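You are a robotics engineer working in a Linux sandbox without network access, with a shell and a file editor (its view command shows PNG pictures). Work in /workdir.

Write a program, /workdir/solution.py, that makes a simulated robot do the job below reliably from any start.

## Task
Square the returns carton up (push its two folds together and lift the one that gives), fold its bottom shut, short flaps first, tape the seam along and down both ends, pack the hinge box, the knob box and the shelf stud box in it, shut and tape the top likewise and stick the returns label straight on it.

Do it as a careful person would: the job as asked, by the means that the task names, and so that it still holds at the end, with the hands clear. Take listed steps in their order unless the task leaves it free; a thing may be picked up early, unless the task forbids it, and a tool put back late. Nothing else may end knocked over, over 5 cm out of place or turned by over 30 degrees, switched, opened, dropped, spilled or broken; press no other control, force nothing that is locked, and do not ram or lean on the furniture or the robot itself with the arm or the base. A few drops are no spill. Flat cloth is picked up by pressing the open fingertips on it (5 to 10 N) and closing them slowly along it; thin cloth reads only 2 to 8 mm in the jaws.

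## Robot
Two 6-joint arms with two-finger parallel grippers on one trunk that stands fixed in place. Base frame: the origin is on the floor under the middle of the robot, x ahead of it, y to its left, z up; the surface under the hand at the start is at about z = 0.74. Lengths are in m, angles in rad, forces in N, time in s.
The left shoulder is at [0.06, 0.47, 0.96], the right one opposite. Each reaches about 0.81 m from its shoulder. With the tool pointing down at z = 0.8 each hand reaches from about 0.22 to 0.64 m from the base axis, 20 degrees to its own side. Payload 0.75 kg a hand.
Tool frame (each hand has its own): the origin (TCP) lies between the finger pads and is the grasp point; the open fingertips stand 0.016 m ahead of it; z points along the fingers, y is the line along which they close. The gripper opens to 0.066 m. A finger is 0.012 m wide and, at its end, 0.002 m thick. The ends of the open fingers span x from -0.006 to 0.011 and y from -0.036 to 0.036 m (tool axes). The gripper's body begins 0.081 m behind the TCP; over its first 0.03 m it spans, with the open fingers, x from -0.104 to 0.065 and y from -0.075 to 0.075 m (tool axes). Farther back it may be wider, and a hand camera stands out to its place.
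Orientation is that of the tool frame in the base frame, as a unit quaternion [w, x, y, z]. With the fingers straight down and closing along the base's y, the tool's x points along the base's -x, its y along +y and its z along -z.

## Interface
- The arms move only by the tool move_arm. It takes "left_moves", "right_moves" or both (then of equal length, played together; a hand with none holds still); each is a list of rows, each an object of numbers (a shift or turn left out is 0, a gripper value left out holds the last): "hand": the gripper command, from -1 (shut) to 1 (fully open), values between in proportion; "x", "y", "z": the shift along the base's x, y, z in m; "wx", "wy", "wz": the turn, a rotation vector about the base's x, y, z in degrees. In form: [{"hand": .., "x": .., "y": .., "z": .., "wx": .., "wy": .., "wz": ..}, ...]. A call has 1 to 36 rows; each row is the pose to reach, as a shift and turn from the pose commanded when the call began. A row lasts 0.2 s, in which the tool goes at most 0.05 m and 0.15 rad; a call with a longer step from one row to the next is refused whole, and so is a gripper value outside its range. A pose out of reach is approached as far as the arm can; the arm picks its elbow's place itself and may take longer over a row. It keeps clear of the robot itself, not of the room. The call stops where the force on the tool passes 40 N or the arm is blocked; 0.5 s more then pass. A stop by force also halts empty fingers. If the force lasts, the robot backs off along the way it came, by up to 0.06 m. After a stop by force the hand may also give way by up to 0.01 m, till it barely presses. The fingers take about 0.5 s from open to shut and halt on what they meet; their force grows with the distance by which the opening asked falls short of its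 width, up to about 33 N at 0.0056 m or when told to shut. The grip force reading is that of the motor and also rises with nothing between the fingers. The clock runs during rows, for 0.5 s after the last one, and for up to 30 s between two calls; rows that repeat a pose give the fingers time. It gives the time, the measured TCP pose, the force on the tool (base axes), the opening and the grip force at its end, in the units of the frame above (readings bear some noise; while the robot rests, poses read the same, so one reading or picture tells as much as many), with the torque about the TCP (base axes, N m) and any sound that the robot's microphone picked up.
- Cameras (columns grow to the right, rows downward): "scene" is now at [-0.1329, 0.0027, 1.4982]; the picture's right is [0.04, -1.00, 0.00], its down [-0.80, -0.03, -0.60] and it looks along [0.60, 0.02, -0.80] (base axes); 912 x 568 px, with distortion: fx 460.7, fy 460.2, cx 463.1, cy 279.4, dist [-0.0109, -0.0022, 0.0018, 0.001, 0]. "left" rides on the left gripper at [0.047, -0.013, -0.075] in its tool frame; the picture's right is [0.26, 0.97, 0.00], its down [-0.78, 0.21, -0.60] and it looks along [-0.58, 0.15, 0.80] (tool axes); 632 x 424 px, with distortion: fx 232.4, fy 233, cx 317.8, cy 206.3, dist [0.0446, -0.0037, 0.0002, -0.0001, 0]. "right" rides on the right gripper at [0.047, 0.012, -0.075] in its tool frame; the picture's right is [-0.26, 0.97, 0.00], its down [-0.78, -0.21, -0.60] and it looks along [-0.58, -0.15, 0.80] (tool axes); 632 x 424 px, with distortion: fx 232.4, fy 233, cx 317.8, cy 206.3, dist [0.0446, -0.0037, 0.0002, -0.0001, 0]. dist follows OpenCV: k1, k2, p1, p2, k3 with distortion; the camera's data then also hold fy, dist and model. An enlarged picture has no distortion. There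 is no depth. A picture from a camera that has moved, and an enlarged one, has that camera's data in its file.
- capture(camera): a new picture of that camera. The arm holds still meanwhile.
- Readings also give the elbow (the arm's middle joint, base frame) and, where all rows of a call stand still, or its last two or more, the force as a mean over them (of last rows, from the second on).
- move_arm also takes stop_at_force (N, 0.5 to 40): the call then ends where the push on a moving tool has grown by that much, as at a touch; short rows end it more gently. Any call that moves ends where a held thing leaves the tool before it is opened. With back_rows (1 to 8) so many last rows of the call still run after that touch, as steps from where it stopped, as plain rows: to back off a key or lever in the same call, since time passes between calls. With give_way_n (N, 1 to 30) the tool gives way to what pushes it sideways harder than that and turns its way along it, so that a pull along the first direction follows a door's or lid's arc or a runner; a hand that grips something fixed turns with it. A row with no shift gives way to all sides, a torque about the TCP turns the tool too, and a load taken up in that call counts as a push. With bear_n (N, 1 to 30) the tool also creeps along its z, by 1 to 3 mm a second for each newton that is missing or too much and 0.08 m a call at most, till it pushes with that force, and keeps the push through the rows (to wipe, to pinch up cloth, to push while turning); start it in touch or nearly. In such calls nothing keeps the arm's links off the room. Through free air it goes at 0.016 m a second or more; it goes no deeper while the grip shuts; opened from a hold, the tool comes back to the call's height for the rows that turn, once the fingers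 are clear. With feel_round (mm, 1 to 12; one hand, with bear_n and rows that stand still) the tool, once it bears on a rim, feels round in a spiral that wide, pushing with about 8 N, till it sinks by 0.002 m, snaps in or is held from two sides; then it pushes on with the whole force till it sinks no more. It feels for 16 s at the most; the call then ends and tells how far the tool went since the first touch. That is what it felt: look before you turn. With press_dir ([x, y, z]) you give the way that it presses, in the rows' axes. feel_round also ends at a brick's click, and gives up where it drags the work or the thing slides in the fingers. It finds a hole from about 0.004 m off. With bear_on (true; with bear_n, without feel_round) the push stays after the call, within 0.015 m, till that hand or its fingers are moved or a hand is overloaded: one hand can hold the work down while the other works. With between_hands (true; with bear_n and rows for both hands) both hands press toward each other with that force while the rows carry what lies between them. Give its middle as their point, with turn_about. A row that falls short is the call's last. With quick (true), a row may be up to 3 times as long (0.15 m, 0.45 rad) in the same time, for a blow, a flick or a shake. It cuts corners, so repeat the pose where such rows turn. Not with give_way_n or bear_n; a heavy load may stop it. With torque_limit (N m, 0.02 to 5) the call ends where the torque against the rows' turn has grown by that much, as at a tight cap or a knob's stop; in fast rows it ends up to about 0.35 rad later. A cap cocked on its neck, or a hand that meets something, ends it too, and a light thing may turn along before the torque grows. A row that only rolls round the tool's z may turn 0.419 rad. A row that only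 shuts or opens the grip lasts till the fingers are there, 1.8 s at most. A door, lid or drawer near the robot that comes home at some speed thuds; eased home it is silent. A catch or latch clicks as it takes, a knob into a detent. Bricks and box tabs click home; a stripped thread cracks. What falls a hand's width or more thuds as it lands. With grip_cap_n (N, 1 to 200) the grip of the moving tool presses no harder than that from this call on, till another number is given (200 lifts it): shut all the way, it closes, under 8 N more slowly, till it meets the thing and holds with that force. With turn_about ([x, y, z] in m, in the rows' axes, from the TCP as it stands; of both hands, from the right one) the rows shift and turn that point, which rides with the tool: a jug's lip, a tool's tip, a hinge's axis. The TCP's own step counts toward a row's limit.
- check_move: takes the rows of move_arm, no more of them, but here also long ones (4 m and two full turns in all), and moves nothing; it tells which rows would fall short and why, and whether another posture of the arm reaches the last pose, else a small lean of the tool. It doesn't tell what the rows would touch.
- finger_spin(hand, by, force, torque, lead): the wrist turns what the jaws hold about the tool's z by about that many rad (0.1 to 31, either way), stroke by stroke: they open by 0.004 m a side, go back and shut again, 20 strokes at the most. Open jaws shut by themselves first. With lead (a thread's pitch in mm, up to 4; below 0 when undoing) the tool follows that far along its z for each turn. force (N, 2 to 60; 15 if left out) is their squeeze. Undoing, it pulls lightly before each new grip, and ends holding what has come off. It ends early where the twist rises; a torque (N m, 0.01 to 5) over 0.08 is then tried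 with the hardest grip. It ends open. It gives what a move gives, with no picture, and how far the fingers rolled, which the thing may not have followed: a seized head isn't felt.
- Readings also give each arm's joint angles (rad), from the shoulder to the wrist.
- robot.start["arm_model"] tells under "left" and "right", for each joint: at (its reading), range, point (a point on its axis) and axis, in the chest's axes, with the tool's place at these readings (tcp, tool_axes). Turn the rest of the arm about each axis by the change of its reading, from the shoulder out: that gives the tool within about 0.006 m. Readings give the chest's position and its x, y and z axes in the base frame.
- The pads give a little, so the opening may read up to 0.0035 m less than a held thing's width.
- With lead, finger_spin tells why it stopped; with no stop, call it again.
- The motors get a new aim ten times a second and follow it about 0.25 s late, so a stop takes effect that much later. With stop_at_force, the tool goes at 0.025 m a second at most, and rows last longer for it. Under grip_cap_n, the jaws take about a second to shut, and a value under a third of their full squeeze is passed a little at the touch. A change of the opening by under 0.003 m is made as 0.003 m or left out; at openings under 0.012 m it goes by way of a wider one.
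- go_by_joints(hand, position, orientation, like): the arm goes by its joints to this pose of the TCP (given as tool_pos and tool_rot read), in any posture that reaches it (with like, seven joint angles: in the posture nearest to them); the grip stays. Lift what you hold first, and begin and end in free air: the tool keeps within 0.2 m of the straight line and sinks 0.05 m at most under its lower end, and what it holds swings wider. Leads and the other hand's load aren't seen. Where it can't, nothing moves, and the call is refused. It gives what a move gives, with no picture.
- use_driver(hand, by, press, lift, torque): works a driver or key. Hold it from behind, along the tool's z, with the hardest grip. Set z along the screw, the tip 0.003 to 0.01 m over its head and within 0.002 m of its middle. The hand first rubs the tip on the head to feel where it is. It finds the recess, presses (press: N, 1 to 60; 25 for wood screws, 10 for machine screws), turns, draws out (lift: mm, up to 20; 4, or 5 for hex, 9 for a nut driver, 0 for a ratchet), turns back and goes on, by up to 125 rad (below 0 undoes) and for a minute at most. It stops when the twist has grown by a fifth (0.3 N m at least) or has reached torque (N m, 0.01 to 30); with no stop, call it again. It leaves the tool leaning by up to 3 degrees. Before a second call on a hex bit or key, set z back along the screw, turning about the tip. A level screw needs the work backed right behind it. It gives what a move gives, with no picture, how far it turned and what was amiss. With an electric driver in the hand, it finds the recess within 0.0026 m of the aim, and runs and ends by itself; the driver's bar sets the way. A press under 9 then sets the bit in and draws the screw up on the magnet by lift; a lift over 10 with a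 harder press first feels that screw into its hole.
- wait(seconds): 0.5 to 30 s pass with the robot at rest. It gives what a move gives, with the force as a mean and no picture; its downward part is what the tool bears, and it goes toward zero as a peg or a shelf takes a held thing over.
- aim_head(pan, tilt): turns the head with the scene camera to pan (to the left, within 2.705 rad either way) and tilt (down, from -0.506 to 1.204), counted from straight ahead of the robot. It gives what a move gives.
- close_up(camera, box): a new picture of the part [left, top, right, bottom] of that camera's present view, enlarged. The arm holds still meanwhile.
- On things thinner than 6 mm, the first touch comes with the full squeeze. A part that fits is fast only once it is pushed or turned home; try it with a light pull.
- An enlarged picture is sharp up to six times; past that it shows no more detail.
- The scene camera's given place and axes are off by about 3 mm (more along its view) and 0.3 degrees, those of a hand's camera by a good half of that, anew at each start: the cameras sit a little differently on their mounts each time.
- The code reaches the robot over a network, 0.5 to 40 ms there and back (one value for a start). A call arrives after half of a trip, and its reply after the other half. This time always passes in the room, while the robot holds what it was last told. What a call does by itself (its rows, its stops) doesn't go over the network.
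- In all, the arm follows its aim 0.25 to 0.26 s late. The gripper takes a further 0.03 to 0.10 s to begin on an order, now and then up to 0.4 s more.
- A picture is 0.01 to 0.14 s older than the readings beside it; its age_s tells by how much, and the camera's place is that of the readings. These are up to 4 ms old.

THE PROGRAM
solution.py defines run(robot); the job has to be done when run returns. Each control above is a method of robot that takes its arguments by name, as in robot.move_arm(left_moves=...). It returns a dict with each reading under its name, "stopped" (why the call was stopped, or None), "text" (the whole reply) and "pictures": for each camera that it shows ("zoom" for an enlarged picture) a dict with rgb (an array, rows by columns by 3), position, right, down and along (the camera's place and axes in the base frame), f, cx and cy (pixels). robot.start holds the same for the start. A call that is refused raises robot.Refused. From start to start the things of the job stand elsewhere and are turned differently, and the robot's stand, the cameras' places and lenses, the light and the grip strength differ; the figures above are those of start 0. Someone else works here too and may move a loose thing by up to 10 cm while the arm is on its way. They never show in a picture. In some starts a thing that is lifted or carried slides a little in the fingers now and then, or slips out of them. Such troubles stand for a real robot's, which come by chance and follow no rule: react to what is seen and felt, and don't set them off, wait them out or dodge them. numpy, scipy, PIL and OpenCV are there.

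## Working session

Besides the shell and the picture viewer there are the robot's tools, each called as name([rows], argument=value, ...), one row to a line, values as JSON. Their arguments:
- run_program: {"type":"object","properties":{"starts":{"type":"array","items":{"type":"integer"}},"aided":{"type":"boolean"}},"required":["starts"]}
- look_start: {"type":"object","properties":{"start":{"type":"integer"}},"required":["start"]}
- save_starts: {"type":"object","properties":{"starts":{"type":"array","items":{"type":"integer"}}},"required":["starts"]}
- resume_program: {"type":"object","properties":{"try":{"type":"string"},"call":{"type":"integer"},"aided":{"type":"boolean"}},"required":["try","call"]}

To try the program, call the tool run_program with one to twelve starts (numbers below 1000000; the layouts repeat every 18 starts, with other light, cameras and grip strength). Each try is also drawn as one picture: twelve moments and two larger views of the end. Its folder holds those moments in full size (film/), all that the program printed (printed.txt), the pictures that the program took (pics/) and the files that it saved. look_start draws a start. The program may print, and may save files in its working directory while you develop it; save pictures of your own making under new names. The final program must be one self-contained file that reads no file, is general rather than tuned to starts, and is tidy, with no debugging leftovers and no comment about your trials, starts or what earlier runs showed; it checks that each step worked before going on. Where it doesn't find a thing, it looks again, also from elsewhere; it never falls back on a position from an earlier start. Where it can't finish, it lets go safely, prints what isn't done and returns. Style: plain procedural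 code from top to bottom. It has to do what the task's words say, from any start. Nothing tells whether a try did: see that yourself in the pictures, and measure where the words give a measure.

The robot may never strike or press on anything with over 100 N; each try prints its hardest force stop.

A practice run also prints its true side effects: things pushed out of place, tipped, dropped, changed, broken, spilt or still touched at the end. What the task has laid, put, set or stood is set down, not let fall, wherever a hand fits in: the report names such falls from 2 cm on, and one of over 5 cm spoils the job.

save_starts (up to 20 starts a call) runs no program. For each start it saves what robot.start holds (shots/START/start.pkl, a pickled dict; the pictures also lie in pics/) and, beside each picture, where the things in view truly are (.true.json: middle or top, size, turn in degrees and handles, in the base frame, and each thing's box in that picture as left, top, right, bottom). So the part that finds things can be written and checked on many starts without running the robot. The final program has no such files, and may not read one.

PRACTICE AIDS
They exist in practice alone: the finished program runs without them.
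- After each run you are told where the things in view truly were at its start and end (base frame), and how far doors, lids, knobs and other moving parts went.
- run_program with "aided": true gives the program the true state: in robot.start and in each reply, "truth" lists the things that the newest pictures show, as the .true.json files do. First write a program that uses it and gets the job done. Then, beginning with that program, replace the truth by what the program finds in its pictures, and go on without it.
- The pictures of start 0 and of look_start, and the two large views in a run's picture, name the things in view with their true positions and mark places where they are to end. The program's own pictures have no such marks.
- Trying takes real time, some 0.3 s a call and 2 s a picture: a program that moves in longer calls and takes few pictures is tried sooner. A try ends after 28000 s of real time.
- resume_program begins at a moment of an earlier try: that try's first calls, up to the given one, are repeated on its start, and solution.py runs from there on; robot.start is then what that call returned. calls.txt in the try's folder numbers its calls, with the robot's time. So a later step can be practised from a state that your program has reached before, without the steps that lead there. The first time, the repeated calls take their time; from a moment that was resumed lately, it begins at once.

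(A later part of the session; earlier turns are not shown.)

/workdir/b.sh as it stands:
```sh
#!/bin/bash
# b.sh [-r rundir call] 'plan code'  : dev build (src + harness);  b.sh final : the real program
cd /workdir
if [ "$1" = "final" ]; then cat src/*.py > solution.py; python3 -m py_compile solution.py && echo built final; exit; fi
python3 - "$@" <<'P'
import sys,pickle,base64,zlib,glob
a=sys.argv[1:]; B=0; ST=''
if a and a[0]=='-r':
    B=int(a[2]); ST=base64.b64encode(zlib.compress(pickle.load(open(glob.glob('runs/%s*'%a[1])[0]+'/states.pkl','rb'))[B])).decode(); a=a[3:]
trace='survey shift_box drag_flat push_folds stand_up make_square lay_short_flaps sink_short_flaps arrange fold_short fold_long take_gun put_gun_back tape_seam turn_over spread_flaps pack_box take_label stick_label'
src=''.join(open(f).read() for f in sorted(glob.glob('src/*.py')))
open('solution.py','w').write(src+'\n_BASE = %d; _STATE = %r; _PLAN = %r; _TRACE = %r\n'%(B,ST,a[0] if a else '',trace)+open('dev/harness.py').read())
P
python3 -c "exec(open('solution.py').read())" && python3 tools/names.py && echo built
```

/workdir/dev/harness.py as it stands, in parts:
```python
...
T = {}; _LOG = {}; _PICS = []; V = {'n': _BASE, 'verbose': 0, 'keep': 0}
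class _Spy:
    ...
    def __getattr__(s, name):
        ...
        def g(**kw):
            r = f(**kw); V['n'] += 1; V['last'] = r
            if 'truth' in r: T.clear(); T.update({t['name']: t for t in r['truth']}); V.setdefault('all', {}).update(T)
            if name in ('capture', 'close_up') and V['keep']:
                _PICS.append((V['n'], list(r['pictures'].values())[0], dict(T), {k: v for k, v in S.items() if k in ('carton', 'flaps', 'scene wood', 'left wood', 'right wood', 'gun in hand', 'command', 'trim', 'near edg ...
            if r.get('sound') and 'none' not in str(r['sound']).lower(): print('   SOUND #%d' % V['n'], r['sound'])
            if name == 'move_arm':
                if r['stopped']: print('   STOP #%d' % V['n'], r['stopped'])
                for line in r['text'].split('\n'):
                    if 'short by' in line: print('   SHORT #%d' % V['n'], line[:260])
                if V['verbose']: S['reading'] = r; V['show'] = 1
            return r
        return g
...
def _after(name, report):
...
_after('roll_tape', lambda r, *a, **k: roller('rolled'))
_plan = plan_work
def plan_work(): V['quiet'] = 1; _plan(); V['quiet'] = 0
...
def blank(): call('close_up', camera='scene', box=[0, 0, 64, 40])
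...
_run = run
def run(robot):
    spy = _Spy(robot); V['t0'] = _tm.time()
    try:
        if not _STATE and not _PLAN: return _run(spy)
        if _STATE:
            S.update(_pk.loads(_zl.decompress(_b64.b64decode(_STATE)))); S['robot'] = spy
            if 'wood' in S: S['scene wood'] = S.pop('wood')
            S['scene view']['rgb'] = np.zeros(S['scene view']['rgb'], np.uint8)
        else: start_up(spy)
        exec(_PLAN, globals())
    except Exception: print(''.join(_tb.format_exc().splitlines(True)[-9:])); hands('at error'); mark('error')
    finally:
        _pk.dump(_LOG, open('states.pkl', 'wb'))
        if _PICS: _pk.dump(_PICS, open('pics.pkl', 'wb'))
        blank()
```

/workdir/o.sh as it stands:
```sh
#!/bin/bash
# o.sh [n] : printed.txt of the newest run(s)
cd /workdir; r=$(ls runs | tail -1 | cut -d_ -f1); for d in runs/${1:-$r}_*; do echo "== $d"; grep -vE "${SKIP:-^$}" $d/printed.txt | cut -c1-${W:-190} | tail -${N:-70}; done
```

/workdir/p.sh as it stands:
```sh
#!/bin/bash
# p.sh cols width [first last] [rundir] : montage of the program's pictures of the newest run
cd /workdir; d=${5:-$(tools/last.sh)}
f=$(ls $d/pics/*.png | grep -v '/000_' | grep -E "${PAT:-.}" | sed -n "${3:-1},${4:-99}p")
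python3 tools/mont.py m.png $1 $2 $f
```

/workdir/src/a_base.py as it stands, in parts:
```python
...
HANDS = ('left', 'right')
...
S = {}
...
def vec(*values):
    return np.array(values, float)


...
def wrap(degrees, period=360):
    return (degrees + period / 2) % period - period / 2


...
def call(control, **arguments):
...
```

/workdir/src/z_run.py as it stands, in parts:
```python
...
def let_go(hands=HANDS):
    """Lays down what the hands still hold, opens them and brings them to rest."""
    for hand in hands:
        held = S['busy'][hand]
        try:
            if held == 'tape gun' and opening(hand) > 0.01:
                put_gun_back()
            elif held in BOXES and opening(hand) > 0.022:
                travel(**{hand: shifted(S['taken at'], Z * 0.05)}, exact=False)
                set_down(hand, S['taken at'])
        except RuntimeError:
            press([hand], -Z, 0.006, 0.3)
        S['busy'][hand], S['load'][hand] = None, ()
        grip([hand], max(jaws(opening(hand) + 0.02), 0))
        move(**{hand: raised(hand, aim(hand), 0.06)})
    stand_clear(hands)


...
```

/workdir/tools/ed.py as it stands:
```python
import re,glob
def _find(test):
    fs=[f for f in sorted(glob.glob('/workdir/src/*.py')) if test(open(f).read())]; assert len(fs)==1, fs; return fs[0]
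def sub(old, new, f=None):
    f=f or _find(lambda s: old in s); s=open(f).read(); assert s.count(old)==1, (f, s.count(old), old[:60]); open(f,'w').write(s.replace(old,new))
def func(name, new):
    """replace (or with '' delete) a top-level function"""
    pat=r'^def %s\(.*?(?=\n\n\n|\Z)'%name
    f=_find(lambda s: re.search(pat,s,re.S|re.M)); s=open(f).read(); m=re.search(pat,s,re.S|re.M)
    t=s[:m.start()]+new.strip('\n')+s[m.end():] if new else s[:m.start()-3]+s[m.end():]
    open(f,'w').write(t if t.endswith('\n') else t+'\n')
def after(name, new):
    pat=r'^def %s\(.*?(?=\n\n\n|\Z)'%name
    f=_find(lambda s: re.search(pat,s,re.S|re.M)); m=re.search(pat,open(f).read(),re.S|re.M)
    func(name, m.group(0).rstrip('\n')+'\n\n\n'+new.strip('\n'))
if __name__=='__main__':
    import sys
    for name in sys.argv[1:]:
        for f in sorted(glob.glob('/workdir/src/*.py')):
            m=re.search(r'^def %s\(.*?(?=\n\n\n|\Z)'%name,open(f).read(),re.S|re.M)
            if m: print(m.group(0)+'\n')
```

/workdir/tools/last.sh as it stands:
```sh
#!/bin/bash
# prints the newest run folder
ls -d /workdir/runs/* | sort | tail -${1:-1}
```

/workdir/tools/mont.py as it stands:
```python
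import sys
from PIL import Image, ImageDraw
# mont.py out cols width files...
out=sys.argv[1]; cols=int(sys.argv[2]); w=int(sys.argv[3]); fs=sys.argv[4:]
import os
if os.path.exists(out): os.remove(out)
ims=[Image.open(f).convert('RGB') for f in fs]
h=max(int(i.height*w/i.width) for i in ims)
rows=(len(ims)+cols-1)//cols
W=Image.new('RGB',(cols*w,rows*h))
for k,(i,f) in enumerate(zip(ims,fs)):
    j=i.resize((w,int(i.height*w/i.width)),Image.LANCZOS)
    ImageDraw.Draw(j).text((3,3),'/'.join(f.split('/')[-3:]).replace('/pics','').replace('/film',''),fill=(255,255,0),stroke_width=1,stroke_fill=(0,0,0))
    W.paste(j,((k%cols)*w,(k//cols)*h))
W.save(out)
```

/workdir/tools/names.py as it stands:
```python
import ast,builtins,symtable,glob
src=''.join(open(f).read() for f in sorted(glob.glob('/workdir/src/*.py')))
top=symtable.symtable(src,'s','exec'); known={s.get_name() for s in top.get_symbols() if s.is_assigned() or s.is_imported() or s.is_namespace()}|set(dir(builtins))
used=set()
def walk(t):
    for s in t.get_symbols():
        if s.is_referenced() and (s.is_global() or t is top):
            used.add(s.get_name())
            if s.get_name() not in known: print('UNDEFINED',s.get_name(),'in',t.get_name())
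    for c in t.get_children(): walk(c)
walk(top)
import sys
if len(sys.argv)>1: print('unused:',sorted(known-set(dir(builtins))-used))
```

resume_program(try="092_start0", call=482, aided=true)

```text
start 0: the program ran to its end; ended at 700 s after 30 calls; force stops 1, the hardest at 42 N; side effects: rt hinges was dropped, not set down; hinge box was let fall 5 cm into its place; picture: runs/096_start0/film.png
truly, at the start (base frame, m): returns carton middle [0.375, -0.132, 0.742], turned -90.0 degrees; hinge box middle [0.338, 0.208, 0.759], turned -56.0 degrees; returns carton inside top [0.331, -0.133, 0.818], turned -90.0 degrees; knob box middle [0.325, 0.058, 0.759], turned 24.0 degrees; shelf stud box middle [0.531, 0.038, 0.754], turned 117.0 degrees; returns label middle [0.523, 0.204, 0.815], turned -117.0 degrees; returns carton left wall middle [0.375, -0.097, 0.748], turned to 2.0 degrees (shut 90.0, open 0.0); returns carton left bottom flap middle [0.29, -0.098, 0.748], turned to 0.0 degrees (shut 90.0, open 0.0); returns carton front bottom flap middle [0.287, -0.133, 0.742], turned to 0.0 degrees (shut 90.0, open 0.0); label feeder middle [0.546, 0.193, 0.777], turned -117.0 degrees; returns carton left top flap middle [0.46, -0.097, 0.748], turned to 0.0 degrees (shut 90.0, open 0.0); returns carton front top flap middle [0.464, -0.132, 0.742], turned to 0.0 degrees (shut 90.0, open 0.0); returns carton back wall middle [0.376, -0.282, 0.751], turned to 178.0 degrees (shut 90.0, open 0.0); returns carton back bottom flap middle [0.288, -0.283, 0.751], turned to 0.0 degrees (shut 90.0, open 0.0); returns carton back top flap middle [0.465, -0.282, 0.751], turned to 0.0 degrees (shut 90.0, open 0.0)
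truly, at the end (base frame, m): returns carton middle [0.35, -0.132, 0.792], turned 174.0 degrees; hinge box middle [0.345, 0.246, 0.759], turned -147.0 degrees; returns carton inside top [0.358, -0.055, 0.748], turned 174.0 degrees; knob box middle [0.294, 0.341, 0.759], turned -150.0 degrees; shelf stud box middle [0.593, 0.322, 0.754], turned 149.0 degrees; returns label middle [0.523, 0.204, 0.815], turned -117.0 degrees; returns carton front top flap middle [0.346, -0.166, 0.86], turned to -64.4 degrees (shut 90.0, open 0.0); returns carton right top flap middle [0.243, -0.043, 0.877], turned to -1.0 degrees (shut 90.0, open 0.0); returns carton back top flap middle [0.364, 0.056, 0.859], turned to -65.2 degrees (shut 90.0, open 0.0); returns carton left top flap middle [0.467, -0.067, 0.877], turned to -1.1 degrees (shut 90.0, open 0.0); returns carton front bottom flap middle [0.354, -0.094, 0.742], turned to 90.2 degrees (shut 90.0, open 0.0); returns carton right wall middle [0.244, -0.043, 0.792], turned to 87.4 degrees (shut 90.0, open 0.0); returns carton left wall middle [0.466, -0.067, 0.792], turned to 87.4 degrees (shut 90.0, open 0.0); returns carton left bottom flap middle [0.428, -0.065, 0.746], turned to 90.2 degrees (shut 90.0, open 0.0); returns carton right bottom flap middle [0.282, -0.045, 0.746], turned to 90.0 degrees (shut 90.0, open 0.0); returns carton back wall middle [0.36, 0.022, 0.792], turned to 92.6 degrees (shut 90.0, open 0.0)
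truly, parts that move: returns carton left wall turns from 90 (shut) to 0 (open) degrees: 2 at the start, 2 to 87.4 on the way, 87.4 at the end; returns carton left bottom flap turns from 90 (shut) to 0 (open) degrees: 0 at the start, 0 to 93.1 on the way, 90.2 at the end; returns carton front bottom flap turns from 90 (shut) to 0 (open) degrees: 0 at the start, 0 to 90.3 on the way, 90.2 at the end; returns carton left top flap turns from 90 (shut) to 0 (open) degrees: 0 at the start, -1.2 to 0 on the way, -1.1 at the end; returns carton front top flap turns from 90 (shut) to 0 (open) degrees: 0 at the start, -116.3 to 1.4 on the way, -64.4 at the end; returns carton back wall turns from 90 (shut) to 0 (open) degrees: 178 at the start, 92.6 to 178 on the way, 92.6 at the end; returns carton back bottom flap turns from 90 (shut) to 0 (open) degrees: 0 at the start, 0 to 90.4 on the way, 90.3 at the end; returns carton back top flap turns from 90 (shut) to 0 (open) degrees: 0 at the start, -116.9 to 1 on the way, -65.2 at the end
   choose to_pack [ 0.34 -0.06] 0 12
   carton #483 [ 0.378 -0.051] -5.2 [] m0.97   
   choose to_turn [ 0.38 -0.05] 0 30
   choose to_lift [ 0.38 -0.05] 0 35
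MARK 483 arrange t=650 real=3  
MARK 491 turn_over t=675 real=26 O[ 0.359 -0.054  0.792] y173.0 t[-0. -0.  1.] th87.4 bb=90 fb=90 lb=90 rb=90 
   carton #493 [ 0.361 -0.054] -6.6 [-0.  3.  6.  2.] m0.98 err [2. 1.] 0.4  th87.4 bb=90 fb=90 rb=90 
MARK 498 spread_flaps t=686 real=36 O[ 0.355 -0.055  0.792] y174.0 t[-0. -0.  1.] th87.4 bb=90 bt=-65 fb=90 ft=-64 
   hinge box #499 [0.337 0.242] 29 err [ 0. -3.] -0.1
   took hinge box 29 16 #509 l[0.335 0.243 0.809] lag[ 4 -5 -1] F[ 1  0 -5] o51 r[ 0.338 -0.213  0.939] lag[ 13 -13 -14] F[ 1  0 -2] o66
      box-tip [ 3.  7. -7.] 1
   carton #510 [ 0.356 -0.057] -5.9 [-61. -64.   3.   1.] m0.97 err [ 2. -2.] 0.1  th87.4 bt=-65 fb=90 ft=-64 lb=90 
   STOP #511 stopped in row 4 (left hand): the held thing left the tool; the commanded pose is now the measured one
  File "solution.py", line 1795, in pack_box
    travel(left=in_carton(O, yaw, 0, 0.125))
    ~~~~~~^^^^^^^^^^^^^^^^^^^^^^^^^^^^^^^^^^
  File "solution.py", line 391, in travel
    require(not S['stopped'], 'an arm was stopped on its way')
    ~~~~~~~^^^^^^^^^^^^^^^^^^^^^^^^^^^^^^^^^^^^^^^^^^^^^^^^^^^
  File "solution.py", line 204, in require
    raise RuntimeError(trouble)
RuntimeError: an arm was stopped on its way

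   at error #511 l[0.335 0.236 0.932] lag[0 0 0] F[ 0  1 -2] o35 r[ 0.338 -0.213  0.939] lag[0 0 0] F[ 0  2 -2] o66
MARK 511 error t=700 real=48 O[ 0.355 -0.055  0.792] y174.0 t[-0. -0.  1.] th87.4 bt=-65 fb=90 ft=-64 lb=90 rb=90
```

```bash
cd /workdir && ls runs/096_start0 runs/096_start0/pics runs/058_start0 && tail -12 runs/096_start0/calls.txt | cut -c1-260; grep -n "left the tool" runs/*/printed.txt runs/*/calls.txt | cut -c1-200 | head
```

```text
runs/058_start0:
calls.txt
film
film.png
pics
printed.txt
solution.py
states.pkl

runs/096_start0:
calls.txt
film
film.png
pics
pics.pkl
printed.txt
solution.py
states.pkl

runs/096_start0/pics:
542_zoom.json
542_zoom.png
543_zoom.json
543_zoom.png
553_zoom.json
553_zoom.png
554_zoom.json
554_zoom.png
560_zoom.json
560_zoom.png
563_left.json
563_left.png
567_left.json
567_left.png
572_zoom.json
572_zoom.png
574_zoom.json
574_zoom.png
501 690.9 s move_arm
502 690.9 s capture
503 691.9 s move_arm
504 692.7 s move_arm
505 692.7 s capture
506 694.1 s move_arm
507 694.8 s move_arm
508 697.1 s move_arm
509 698.3 s move_arm
510 698.3 s close_up
511 699.9 s move_arm
512 699.9 s close_up
runs/040_start0/printed.txt:1:STOPPED stopped in row 4 (right hand): the held thing left the tool; the commanded pose is now the measured one
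runs/058_start0/printed.txt:21:STOPPED stopped in row 5 (right hand): the held thing left the tool; the commanded pose is now the measured one
runs/096_start0/printed.txt:13:   STOP #511 stopped in row 4 (left hand): the held thing left the tool; the commanded pose is now the measured one
```

View /workdir/runs/096_start0/film.png

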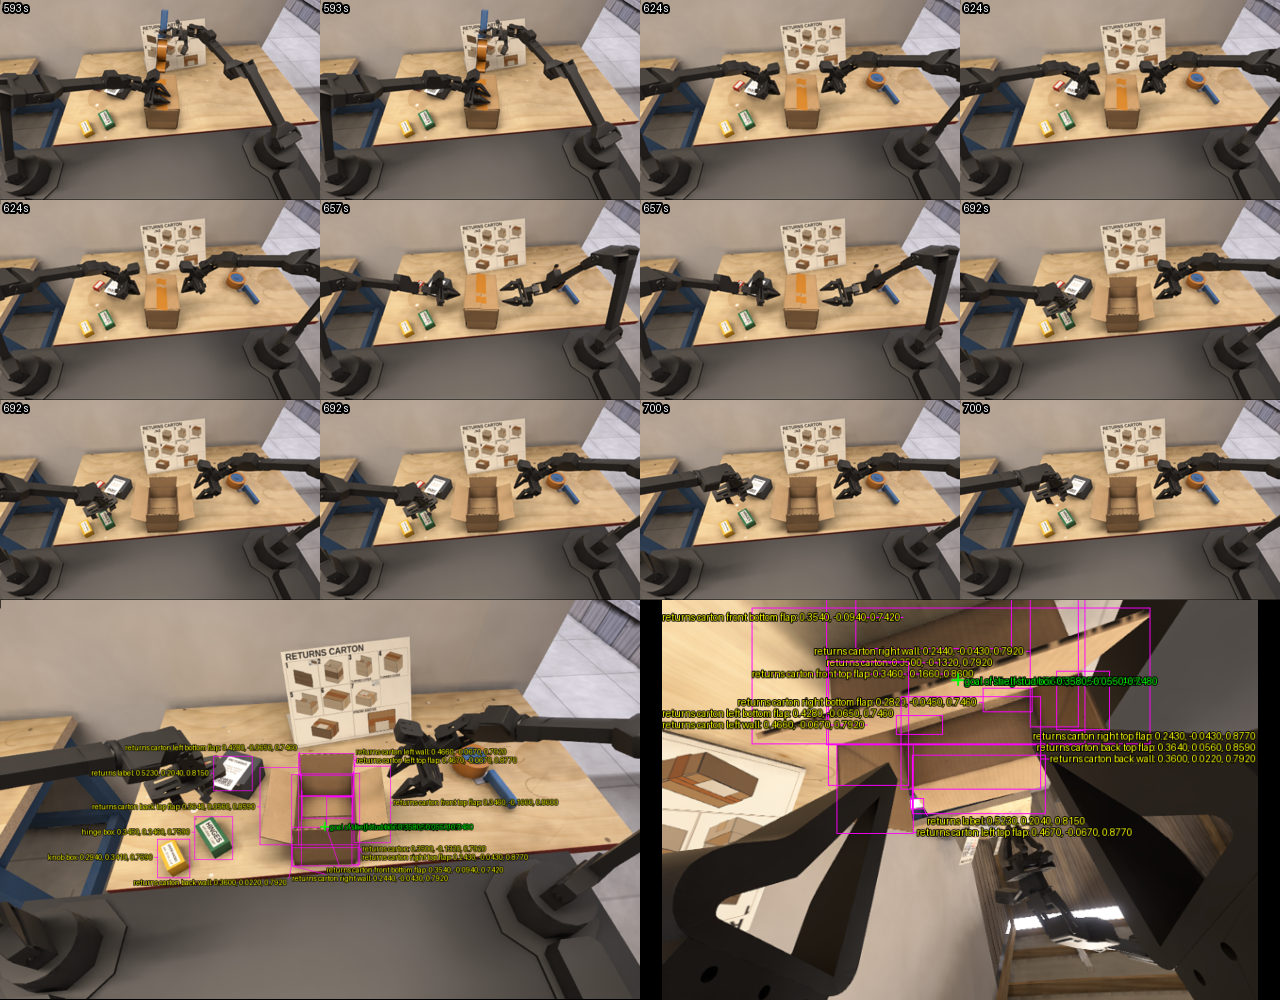

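```bash
cd /workdir && ./b.sh -r 096 511 'V["keep"]=1
let_go()
for name, along, above in PACKING: persist(pack_box,name, along, above); look("left"); peek()
fold_short(); peek(); fold_long(); peek()'
```

```text
built
```

resume_program(try="096_start0", call=511, aided=true)

```text
start 0: the program ran to its end; ended at 865 s after 128 calls; force stops 1, the hardest at 42 N; side effects: rt carton back top is still touched; rt carton front top is still touched; picture: runs/097_start0/film.png
truly, at the start (base frame, m): returns carton middle [0.375, -0.132, 0.742], turned -90.0 degrees; hinge box middle [0.338, 0.208, 0.759], turned -56.0 degrees; returns carton inside top [0.331, -0.133, 0.818], turned -90.0 degrees; knob box middle [0.325, 0.058, 0.759], turned 24.0 degrees; shelf stud box middle [0.531, 0.038, 0.754], turned 117.0 degrees; returns label middle [0.523, 0.204, 0.815], turned -117.0 degrees; returns carton left wall middle [0.375, -0.097, 0.748], turned to 2.0 degrees (shut 90.0, open 0.0); returns carton left bottom flap middle [0.29, -0.098, 0.748], turned to 0.0 degrees (shut 90.0, open 0.0); returns carton front bottom flap middle [0.287, -0.133, 0.742], turned to 0.0 degrees (shut 90.0, open 0.0); label feeder middle [0.546, 0.193, 0.777], turned -117.0 degrees; returns carton left top flap middle [0.46, -0.097, 0.748], turned to 0.0 degrees (shut 90.0, open 0.0); returns carton front top flap middle [0.464, -0.132, 0.742], turned to 0.0 degrees (shut 90.0, open 0.0); returns carton back wall middle [0.376, -0.282, 0.751], turned to 178.0 degrees (shut 90.0, open 0.0); returns carton back bottom flap middle [0.288, -0.283, 0.751], turned to 0.0 degrees (shut 90.0, open 0.0); returns carton back top flap middle [0.465, -0.282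, 0.751], turned to 0.0 degrees (shut 90.0, open 0.0)
truly, at the end (base frame, m): returns carton middle [0.342, -0.123, 0.792], turned 167.0 degrees; hinge box middle [0.387, -0.058, 0.765], turned 75.0 degrees; returns carton inside top [0.36, -0.048, 0.748], turned 167.0 degrees; knob box middle [0.328, -0.043, 0.765], turned 76.0 degrees; shelf stud box middle [0.369, -0.052, 0.797], turned 78.0 degrees; returns label middle [0.523, 0.204, 0.815], turned -117.0 degrees; returns carton right top flap middle [0.287, -0.031, 0.839], turned to 90.0 degrees (shut 90.0, open 0.0); returns carton front top flap middle [0.351, -0.086, 0.843], turned to 90.3 degrees (shut 90.0, open 0.0); returns carton back top flap middle [0.367, -0.009, 0.849], turned to 80.3 degrees (shut 90.0, open 0.0); returns carton right wall middle [0.25, -0.023, 0.792], turned to 89.2 degrees (shut 90.0, open 0.0); returns carton right bottom flap middle [0.287, -0.031, 0.745], turned to 89.7 degrees (shut 90.0, open 0.0); returns carton left top flap middle [0.43, -0.065, 0.839], turned to 90.0 degrees (shut 90.0, open 0.0); returns carton front bottom flap middle [0.351, -0.086, 0.742], turned to 90.0 degrees (shut 90.0, open 0.0); returns carton back wall middle [0.375, 0.027, 0.792], turned to 90.8 degrees (shut 90.0, open 0.0); returns carton left wall middle [0.468, -0.073, 0.792], turned to 89.2 degrees (shut 90.0, open 0.0); returns carton left bottom flap middle [0.43, -0.065, 0.745], turned to 89.7 degrees (shut 90.0, open 0.0)
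truly, parts that move: returns carton left wall turns from 90 (shut) to 0 (open) degrees: 2 at the start, 2 to 89.2 on the way, 89.2 at the end; returns carton left bottom flap turns from 90 (shut) to 0 (open) degrees: 0 at the start, 0 to 93 on the way, 89.7 at the end; returns carton front bottom flap turns from 90 (shut) to 0 (open) degrees: 0 at the start, 0 to 90.2 on the way, 90 at the end; returns carton left top flap turns from 90 (shut) to 0 (open) degrees: 0 at the start, -1.2 to 134.7 on the way, 90 at the end; returns carton front top flap turns from 90 (shut) to 0 (open) degrees: 0 at the start, -116.3 to 90.3 on the way, 90.3 at the end; returns carton back wall turns from 90 (shut) to 0 (open) degrees: 178 at the start, 90.8 to 178 on the way, 90.8 at the end; returns carton back bottom flap turns from 90 (shut) to 0 (open) degrees: 0 at the start, 0 to 90.3 on the way, 90 at the end; returns carton back top flap turns from 90 (shut) to 0 (open) degrees: 0 at the start, -116.9 to 89.5 on the way, 80.3 at the end
   STOP #519 stopped in row 1 (left hand): the force on the tool passed its limit at 42 N (the readings are from after the stop); the commanded pose is now the measured one
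   hinge box #525 [0.328 0.251] 32 err [ 2. -2.] 0.1
   took hinge box 32 16 #536 l[0.322 0.252 0.809] lag[ 4 -5  9] F[ 0  1 -4] o51 r[ 0.282 -0.619  1.026] lag[-1 -6  4] F[ 0  1 -2] o66
      box-tip [ 2.  6. -5.] 2
   carton #537 [ 0.356 -0.057] -6.0 [-57. -59.   3.   2.] m0.94 err [ 1. -2.] 0.0  th87.4 bb=90 bt=-65 fb=90 lb=90 
MARK 552 pack_box t=748 real=41 O[ 0.357 -0.055  0.792] y173.0 t[-0. -0.  1.] th87.4 bb=90 bt=-65 fb=90 ft=-64 lb=90 
   knob box #555 [0.295 0.34 ] 31 err [ 1. -1.] 1.0
   took knob box 31 16 #564 l[0.292 0.341 0.812] lag[ 3 -3  3] F[ 0  1 -4] o44 r[ 0.282 -0.619  1.026] lag[-1 -6  4] F[ 0  0 -2] o66
      box-tip [ 5.  6. -7.] 2
   carton #565 [ 0.358 -0.057] -6.2 [-58. -57.   1.   2.] m0.93 err [ 1. -2.] 0.8  th87.4 bb=90 bt=-65 lb=90 
MARK 580 pack_box t=780 real=74 O[ 0.363 -0.057  0.792] y173.0 t[-0. -0.  1.] th87.4 bb=90 bt=-65 fb=90 ft=-64 lb=90 
   shelf stud box #583 [0.594 0.318] -31 err [ 1. -4.] 0.1
   took shelf stud box -31 16 #590 l[0.596 0.315 0.795] lag[ 7 -2 25] F[ 0  0 -3] o41 r[ 0.282 -0.619  1.026] lag[-1 -5  4] F[ 0  0 -2] o66
      box-tip [17.  3. -6.] 2
   carton #591 [ 0.365 -0.059] -6.1 [-60. -56.  -3.   1.] m0.93 err [ 2. -1.] 0.9  th87.4 bb=90 bt=-65 lb=90 
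MARK 609 pack_box t=810 real=114 O[ 0.363 -0.057  0.792] y173.0 t[-0. -0.  1.] th87.4 bb=90 bt=-65 fb=90 ft=-64 lb=90 
   carton #612 [ 0.365 -0.059] -6.0 [-59. -59.  -3.   0.] m0.92 err [ 2. -1.] 1.0  th87.4 bb=90 bt=-65 fb=90 ft=-64 lb=90 
MARK 617 fold_short t=844 real=165 O[ 0.36  -0.057  0.792] y167.0 t[-0. -0.  1.] th87.4 bb=90 bt=-65 ft=-64 lb=90 lt=82 rb=90 rt=84 
   carton #619 [ 0.36 -0.06] -12.9 [-58. -60.  95.  96.] m0.92 err [ 0. -3.] 0.1  th87.4 bb=90 bt=-65 fb=90 ft=-64 lb=90 lt=82 rb=90 rt=84 
   carton #637 [ 0.361 -0.051] -12.8 [] m0.91 err [ 2. -3.] 0.2  th89.2 bb=90 bt=80 fb=90 ft=90 lt=90 rb=90 rt=90 
MARK 637 fold_long t=865 real=192 O[ 0.358 -0.048  0.792] y167.0 t[-0. -0.  1.] th89.2 bb=90 bt=80 fb=90 ft=90 lt=90 rb=90 rt=90
```

```bash
cd /workdir && head -8 runs/097_start0/printed.txt | cut -c1-220; sed -n 512,526p runs/097_start0/calls.txt; ls runs/097_start0/pics | grep png | tr '\n' ' '; PAT='zoom|left' ./p.sh 6 320 1 30
```

```text
   STOP #519 stopped in row 1 (left hand): the force on the tool passed its limit at 42 N (the readings are from after the stop); the commanded pose is now the measured one
   hinge box #525 [0.328 0.251] 32 err [ 2. -2.] 0.1
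   took hinge box 32 16 #536 l[0.322 0.252 0.809] lag[ 4 -5  9] F[ 0  1 -4] o51 r[ 0.282 -0.619  1.026] lag[-1 -6  4] F[ 0  1 -2] o66
      box-tip [ 2.  6. -5.] 2
   carton #537 [ 0.356 -0.057] -6.0 [-57. -59.   3.   2.] m0.94 err [ 1. -2.] 0.0  th87.4 bb=90 bt=-65 fb=90 lb=90 
MARK 552 pack_box t=748 real=41 O[ 0.357 -0.055  0.792] y173.0 t[-0. -0.  1.] th87.4 bb=90 bt=-65 fb=90 ft=-64 lb=90 
   knob box #555 [0.295 0.34 ] 31 err [ 1. -1.] 1.0
   took knob box 31 16 #564 l[0.292 0.341 0.812] lag[ 3 -3  3] F[ 0  1 -4] o44 r[ 0.282 -0.619  1.026] lag[-1 -6  4] F[ 0  0 -2] o66
512 702.2 s move_arm
513 703.2 s move_arm
514 704.1 s move_arm
515 704.9 s move_arm
516 705.6 s move_arm
517 706.3 s move_arm
518 707.0 s move_arm
519 708.0 s move_arm
520 709.8 s move_arm
521 710.7 s move_arm
522 712.2 s move_arm
523 713.2 s move_arm
524 717.1 s move_arm
525 717.2 s close_up
526 720.2 s move_arm
588_zoom.png 591_left.png 596_left.png 601_zoom.png 617_left.png 618_zoom.png 619_zoom.png 622_left.png 624_left.png 630_zoom.png 646_left.png 647_zoom.png 648_zoom.png 650_left.png 652_left.png 656_zoom.png 676_left.png 677_zoom.png 678_zoom.png 685_zoom.png 686_zoom.png 704_zoom.png 705_zoom.png 706_zoom.png 
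```

View /workdir/m.png

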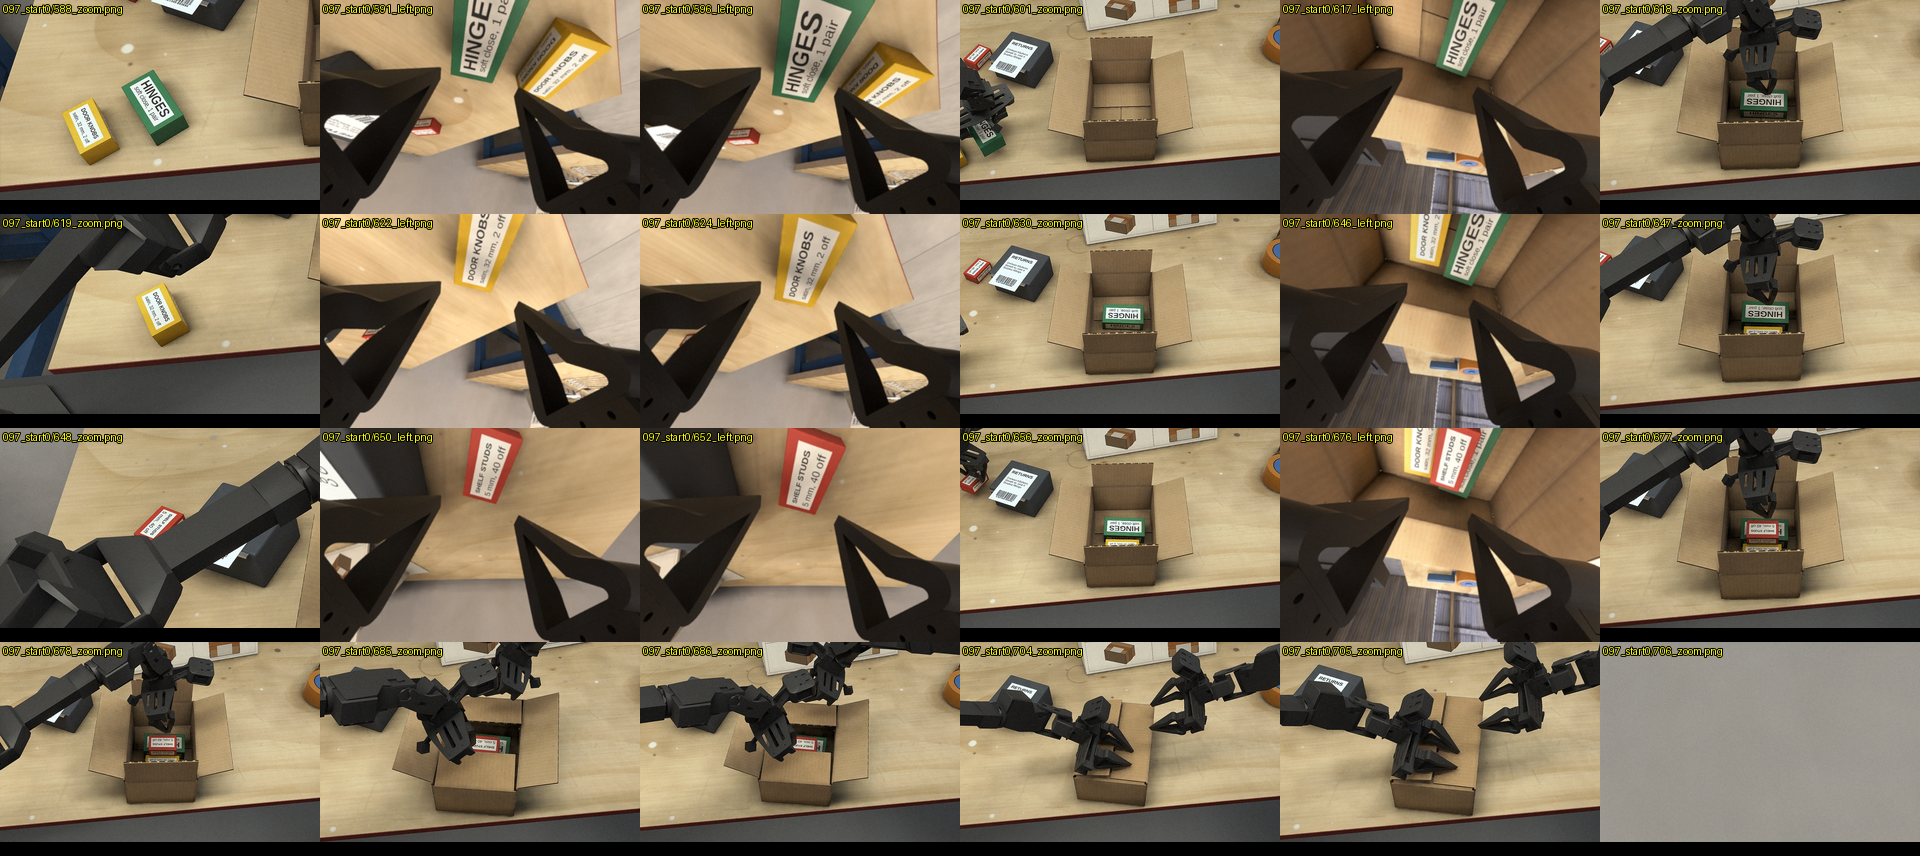

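```bash
cd /workdir && PYTHONPATH=tools python3 - <<'P'
from ed import *
sub('''    """Lays down what the hands still hold, opens them and brings them to rest."""
    for hand in hands:''','''    """Lays down what the hands still hold, opens them and brings them to rest."""
    call('wait', seconds=1.5)
    for hand in hands:''')
P
./b.sh -r 097 637 'V["keep"]=1
_after("tape_wall", lambda r: mark("wall"))
_after("arrange", lambda r,*a: peek())
V["roll"]=1
tape_seam(); peek()'
```

```text
built
```

resume_program(try="097_start0", call=637, aided=true)

```text
start 0: the program ran to its end; ended at 1001 s after 115 calls; force stops 2, the hardest at 46 N; side effects: rt gun is still touched; picture: runs/098_start0/film.png
truly, at the start (base frame, m): returns carton middle [0.375, -0.132, 0.742], turned -90.0 degrees; hinge box middle [0.338, 0.208, 0.759], turned -56.0 degrees; returns carton inside top [0.331, -0.133, 0.818], turned -90.0 degrees; knob box middle [0.325, 0.058, 0.759], turned 24.0 degrees; shelf stud box middle [0.531, 0.038, 0.754], turned 117.0 degrees; returns label middle [0.523, 0.204, 0.815], turned -117.0 degrees; returns carton left wall middle [0.375, -0.097, 0.748], turned to 2.0 degrees (shut 90.0, open 0.0); returns carton left bottom flap middle [0.29, -0.098, 0.748], turned to 0.0 degrees (shut 90.0, open 0.0); returns carton front bottom flap middle [0.287, -0.133, 0.742], turned to 0.0 degrees (shut 90.0, open 0.0); label feeder middle [0.546, 0.193, 0.777], turned -117.0 degrees; returns carton left top flap middle [0.46, -0.097, 0.748], turned to 0.0 degrees (shut 90.0, open 0.0); returns carton front top flap middle [0.464, -0.132, 0.742], turned to 0.0 degrees (shut 90.0, open 0.0); returns carton back wall middle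 [0.376, -0.282, 0.751], turned to 178.0 degrees (shut 90.0, open 0.0); returns carton back bottom flap middle [0.288, -0.283, 0.751], turned to 0.0 degrees (shut 90.0, open 0.0); returns carton back top flap middle [0.465, -0.282, 0.751], turned to 0.0 degrees (shut 90.0, open 0.0)
truly, at the end (base frame, m): returns carton middle [0.315, 0.024, 0.792], turned 129.0 degrees; hinge box middle [0.375, 0.064, 0.763], turned 41.0 degrees; returns carton inside top [0.375, 0.072, 0.748], turned 129.0 degrees; knob box middle [0.294, 0.341, 0.759], turned -150.0 degrees; shelf stud box middle [0.593, 0.322, 0.754], turned 149.0 degrees; returns label middle [0.523, 0.205, 0.815], turned -117.0 degrees; blue tape gun middle [0.496, -0.079, 0.933], turned 167.0 degrees; returns carton left top flap middle [0.435, -0.004, 0.876], turned to 17.2 degrees (shut 90.0, open 0.0); returns carton front top flap middle [0.288, 0.003, 0.86], turned to -64.2 degrees (shut 90.0, open 0.0); returns carton right top flap middle [0.323, 0.139, 0.862], turned to 53.6 degrees (shut 90.0, open 0.0); returns carton left wall middle [0.443, -0.013, 0.792], turned to 87.4 degrees (shut 90.0, open 0.0); returns carton back top flap middle [0.458, 0.147, 0.859], turned to -64.7 degrees (shut 90.0, open 0.0); returns carton back wall middle [0.431, 0.125, 0.793], turned to 92.6 degrees (shut 90.0, open 0.0); returns carton left bottom flap middle [0.418, 0.016, 0.746], turned to 89.7 degrees (shut 90.0, open 0.0); returns carton right wall middle [0.303, 0.162, 0.792], turned to 87.4 degrees (shut 90.0, open 0.0); returns carton front bottom flap middle [0.345, 0.048, 0.742], turned to 89.9 degrees (shut 90.0, open 0.0)
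truly, parts that move: returns carton left wall turns from 90 (shut) to 0 (open) degrees: 2 at the start, 2 to 87.4 on the way, 87.4 at the end; returns carton left bottom flap turns from 90 (shut) to 0 (open) degrees: 0 at the start, 0 to 90.2 on the way, 89.7 at the end; returns carton front bottom flap turns from 90 (shut) to 0 (open) degrees: 0 at the start, 0 to 90.2 on the way, 89.9 at the end; returns carton left top flap turns from 90 (shut) to 0 (open) degrees: 0 at the start, -1.1 to 27.1 on the way, 17.2 at the end; returns carton front top flap turns from 90 (shut) to 0 (open) degrees: 0 at the start, -90.6 to 0 on the way, -64.2 at the end; returns carton back wall turns from 90 (shut) to 0 (open) degrees: 178 at the start, 92.6 to 178 on the way, 92.6 at the end; returns carton back bottom flap turns from 90 (shut) to 0 (open) degrees: 0 at the start, 0 to 90.3 on the way, 89.9 at the end; returns carton back top flap turns from 90 (shut) to 0 (open) degrees: 0 at the start, -110 to 0 on the way, -64.7 at the end
.  92.] -36
MARK 643 take_gun t=873 real=12 O[0.387 0.06  0.792] y131.0 t[-0. -0.  1.] th87.4 bt=-65 fb=90 ft=-64 rb=90 rt=54 
   sight #647 roller [-3.  5. 18.] turn [-0.  5. -1.]
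    #648 [ 72 -10  14] lag[-7  6 10] F[-1 -2 -3] M-0.08 o21.6 TRUE [130. -70.  19.] t95 sw-10 C[-68.  92.] -36
Trying again, because the roller has not met the lid
    #672 [ 394 -442  -67] lag[  2 -10  10] F[ 3  0 -2] M-0.07 o21.6 TRUE [ 661. -188.  -84.] t6 sw62 C[-82.  88.] -38
   gun [ 0.5   -0.543] 10 no truth 1
MARK 676 put_gun_back t=910 real=55 O[0.377 0.069 0.792] y129.0 t[-0. -0.  1.] th87.4 bb=90 bt=-65 fb=90 ft=-64 lb=90 lt=17 rb=90 rt=54 
   gun [ 0.5   -0.544] 10 no truth 1
    #686 [ 340 -495  -42] lag[ 1 -4 16] F[ 3 -1 -6] M0.19 o21.6 TRUE [ 649. -265.  -43.] t45 sw14 C[-82.  88.] -38
MARK 686 take_gun t=928 real=69 O[0.377 0.069 0.792] y129.0 t[-0. -0.  1.] th87.4 bb=90 bt=-65 fb=90 ft=-64 lb=90 lt=17 rt=54 
   sight #690 roller [-3.  2. -4.] turn [ 0. -1. -1.]
    #691 [73 -1 41] lag[-8  6 12] F[ 1  1 -3] M0.03 o21.6 TRUE [134. -48.  45.] t98 sw-6 C[-82.  88.] -38
Trying again, because the roller has not met the lid
    #714 [ 392 -446  -72] lag[ 3 -7  8] F[ 4  0 -3] M-0.07 o21.6 TRUE [ 671. -194.  -79.] t2 sw61 C[-89.  88.] -38
   gun [ 0.499 -0.548] 10 no truth 1
MARK 718 put_gun_back t=964 real=104 O[0.373 0.074 0.792] y129.0 t[-0. -0.  1.] th87.4 bb=90 bt=-65 fb=90 ft=-64 lb=90 lt=17 rb=90 rt=54 
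   gun [ 0.499 -0.548] 10 no truth 1
    #728 [ 343 -498  -41] lag[ 1 -5 17] F[ 4 -2 -7] M0.25 o21.6 TRUE [ 656. -267.  -41.] t45 sw14 C[-89.  88.] -38
MARK 728 take_gun t=982 real=117 O[0.373 0.074 0.792] y129.0 t[-0. -0.  1.] th87.4 bb=90 bt=-65 fb=90 ft=-64 lb=90 lt=17 rt=54 
   sight #732 roller [-1.  2. -3.] turn [ 0. -1. -1.]
    #733 [73  0 42] lag[-9  6 10] F[ 1  0 -3] M0.03 o21.6 TRUE [140. -49.  48.] t98 sw-6 C[-89.  88.] -38
  File "solution.py", line 1742, in tape_half
    feel_lid()
    ~~~~~~~~^^
  File "solution.py", line 1683, in feel_lid
    require(press(['right'], -Z, 0.01), 'the roller has not met the lid')
    ~~~~~~~^^^^^^^^^^^^^^^^^^^^^^^^^^^^^^^^^^^^^^^^^^^^^^^^^^^^^^^^^^^^^^
  File "solution.py", line 204, in require
    raise RuntimeError(trouble)
RuntimeError: the roller has not met the lid

   at error #751 l[0.367 0.049 1.022] lag[ -74 -108 -176] F[0 0 2] o33 r[ 0.493 -0.077  0.975] lag[-7  9  9] F[ 2  0 -1] o22
MARK 751 error t=1001 real=139 O[0.372 0.075 0.792] y129.0 t[-0. -0.  1.] th87.4 bb=90 bt=-65 fb=90 ft=-64 lb=90 lt=17 rt=54
```

```bash
cd /workdir && df -h . | tail -1; du -sh runs
python3 - <<'P'
s=open('dev/harness.py').read()
s=s.replace("""            if 'truth' in r: T.clear(); T.update({t['name']: t for t in r['truth']}); V.setdefault('all', {}).update(T)
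""","""            if 'truth' in r:
                T.clear(); T.update({t['name']: t for t in r['truth']}); old = V.setdefault('all', {})
                for k, t in T.items():
                    if k in old and 'centre' in t and ('box' in k or 'gun' in k or 'feeder' in k or k == 'returns carton') and 'left_tool_pos' in r:
                        d = vec(*t['centre']) - old[k]['centre']; near = min(np.linalg.norm(vec(*r[h + '_tool_pos']) - old[k]['centre']) for h in HANDS)
                        if np.linalg.norm(d) > 0.012 and abs(d[2]) < 0.004 and not any(S.get('busy', {}).values()) and (k != 'returns carton' or near > 0.2) and V.get('seen', {}).get(k, 0) > V['n'] - 8 and not ('box' in k and V.get('packed')):
                            print('   MOVED #%d' % V['n'], k, np.round(d * 1000), '%.0f' % wrap(t['yaw'] - old[k]['yaw']), 'hand %.2f' % near)
                    V.setdefault('seen', {})[k] = V['n']
                old.update(T)
""")
s=s.replace("_PICS.append((V['n'], list(r['pictures'].values())[0], dict(T),","_PICS.append((V['n'], {k: (cv2.imencode('.jpg', v, [1, 97])[1] if k == 'rgb' else v) for k, v in list(r['pictures'].values())[0].items()}, dict(T),")
s=s.replace("""    spy = _Spy(robot); V['t0'] = _tm.time()
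    try:
        if not _STATE and not _PLAN: return _run(spy)""","""    import sys
    spy = _Spy(robot); V['t0'] = _tm.time(); out = sys.stdout; sys.stdout = open('log.txt', 'w', buffering=1)
    try:
        if not _STATE and not _PLAN: V['keep'] = V['roll'] = 1; return _run(spy)""")
s=s.replace("""        blank()
""","""        sys.stdout.close(); sys.stdout = out; lines = open('log.txt').read().split('\\n')
        print('\\n'.join(l[:150] for l in lines if l.startswith(('Try', 'Stop', 'The', '   STOP', '   MOVED')) or 'Error' in l)[-700:])
        blank()
""")
s=s.replace("_plan = plan_work","""_after('tape_wall', lambda r: print('   wall done'))
_after('fold_short', lambda r: V.update(packed=1))
def _label_report(r, *a):
    t = T.get('returns label'); print('   held label #%d' % V['n'], r and (r[0], round(r[1], 1)), t and (vec(*t['centre']), t['yaw'] + 90, t.get('tilt')))
_after('find_held_label', _label_report)
_plan = plan_work""")
open('dev/harness.py','w').write(s)
P
sed -i 's#\$d/printed.txt#$(ls $d/log.txt $d/printed.txt 2>/dev/null | head -1)#' o.sh
./b.sh
```

```text
/dev/vda        252G  3.0G   79G   4% /
1.4G	runs
built
```

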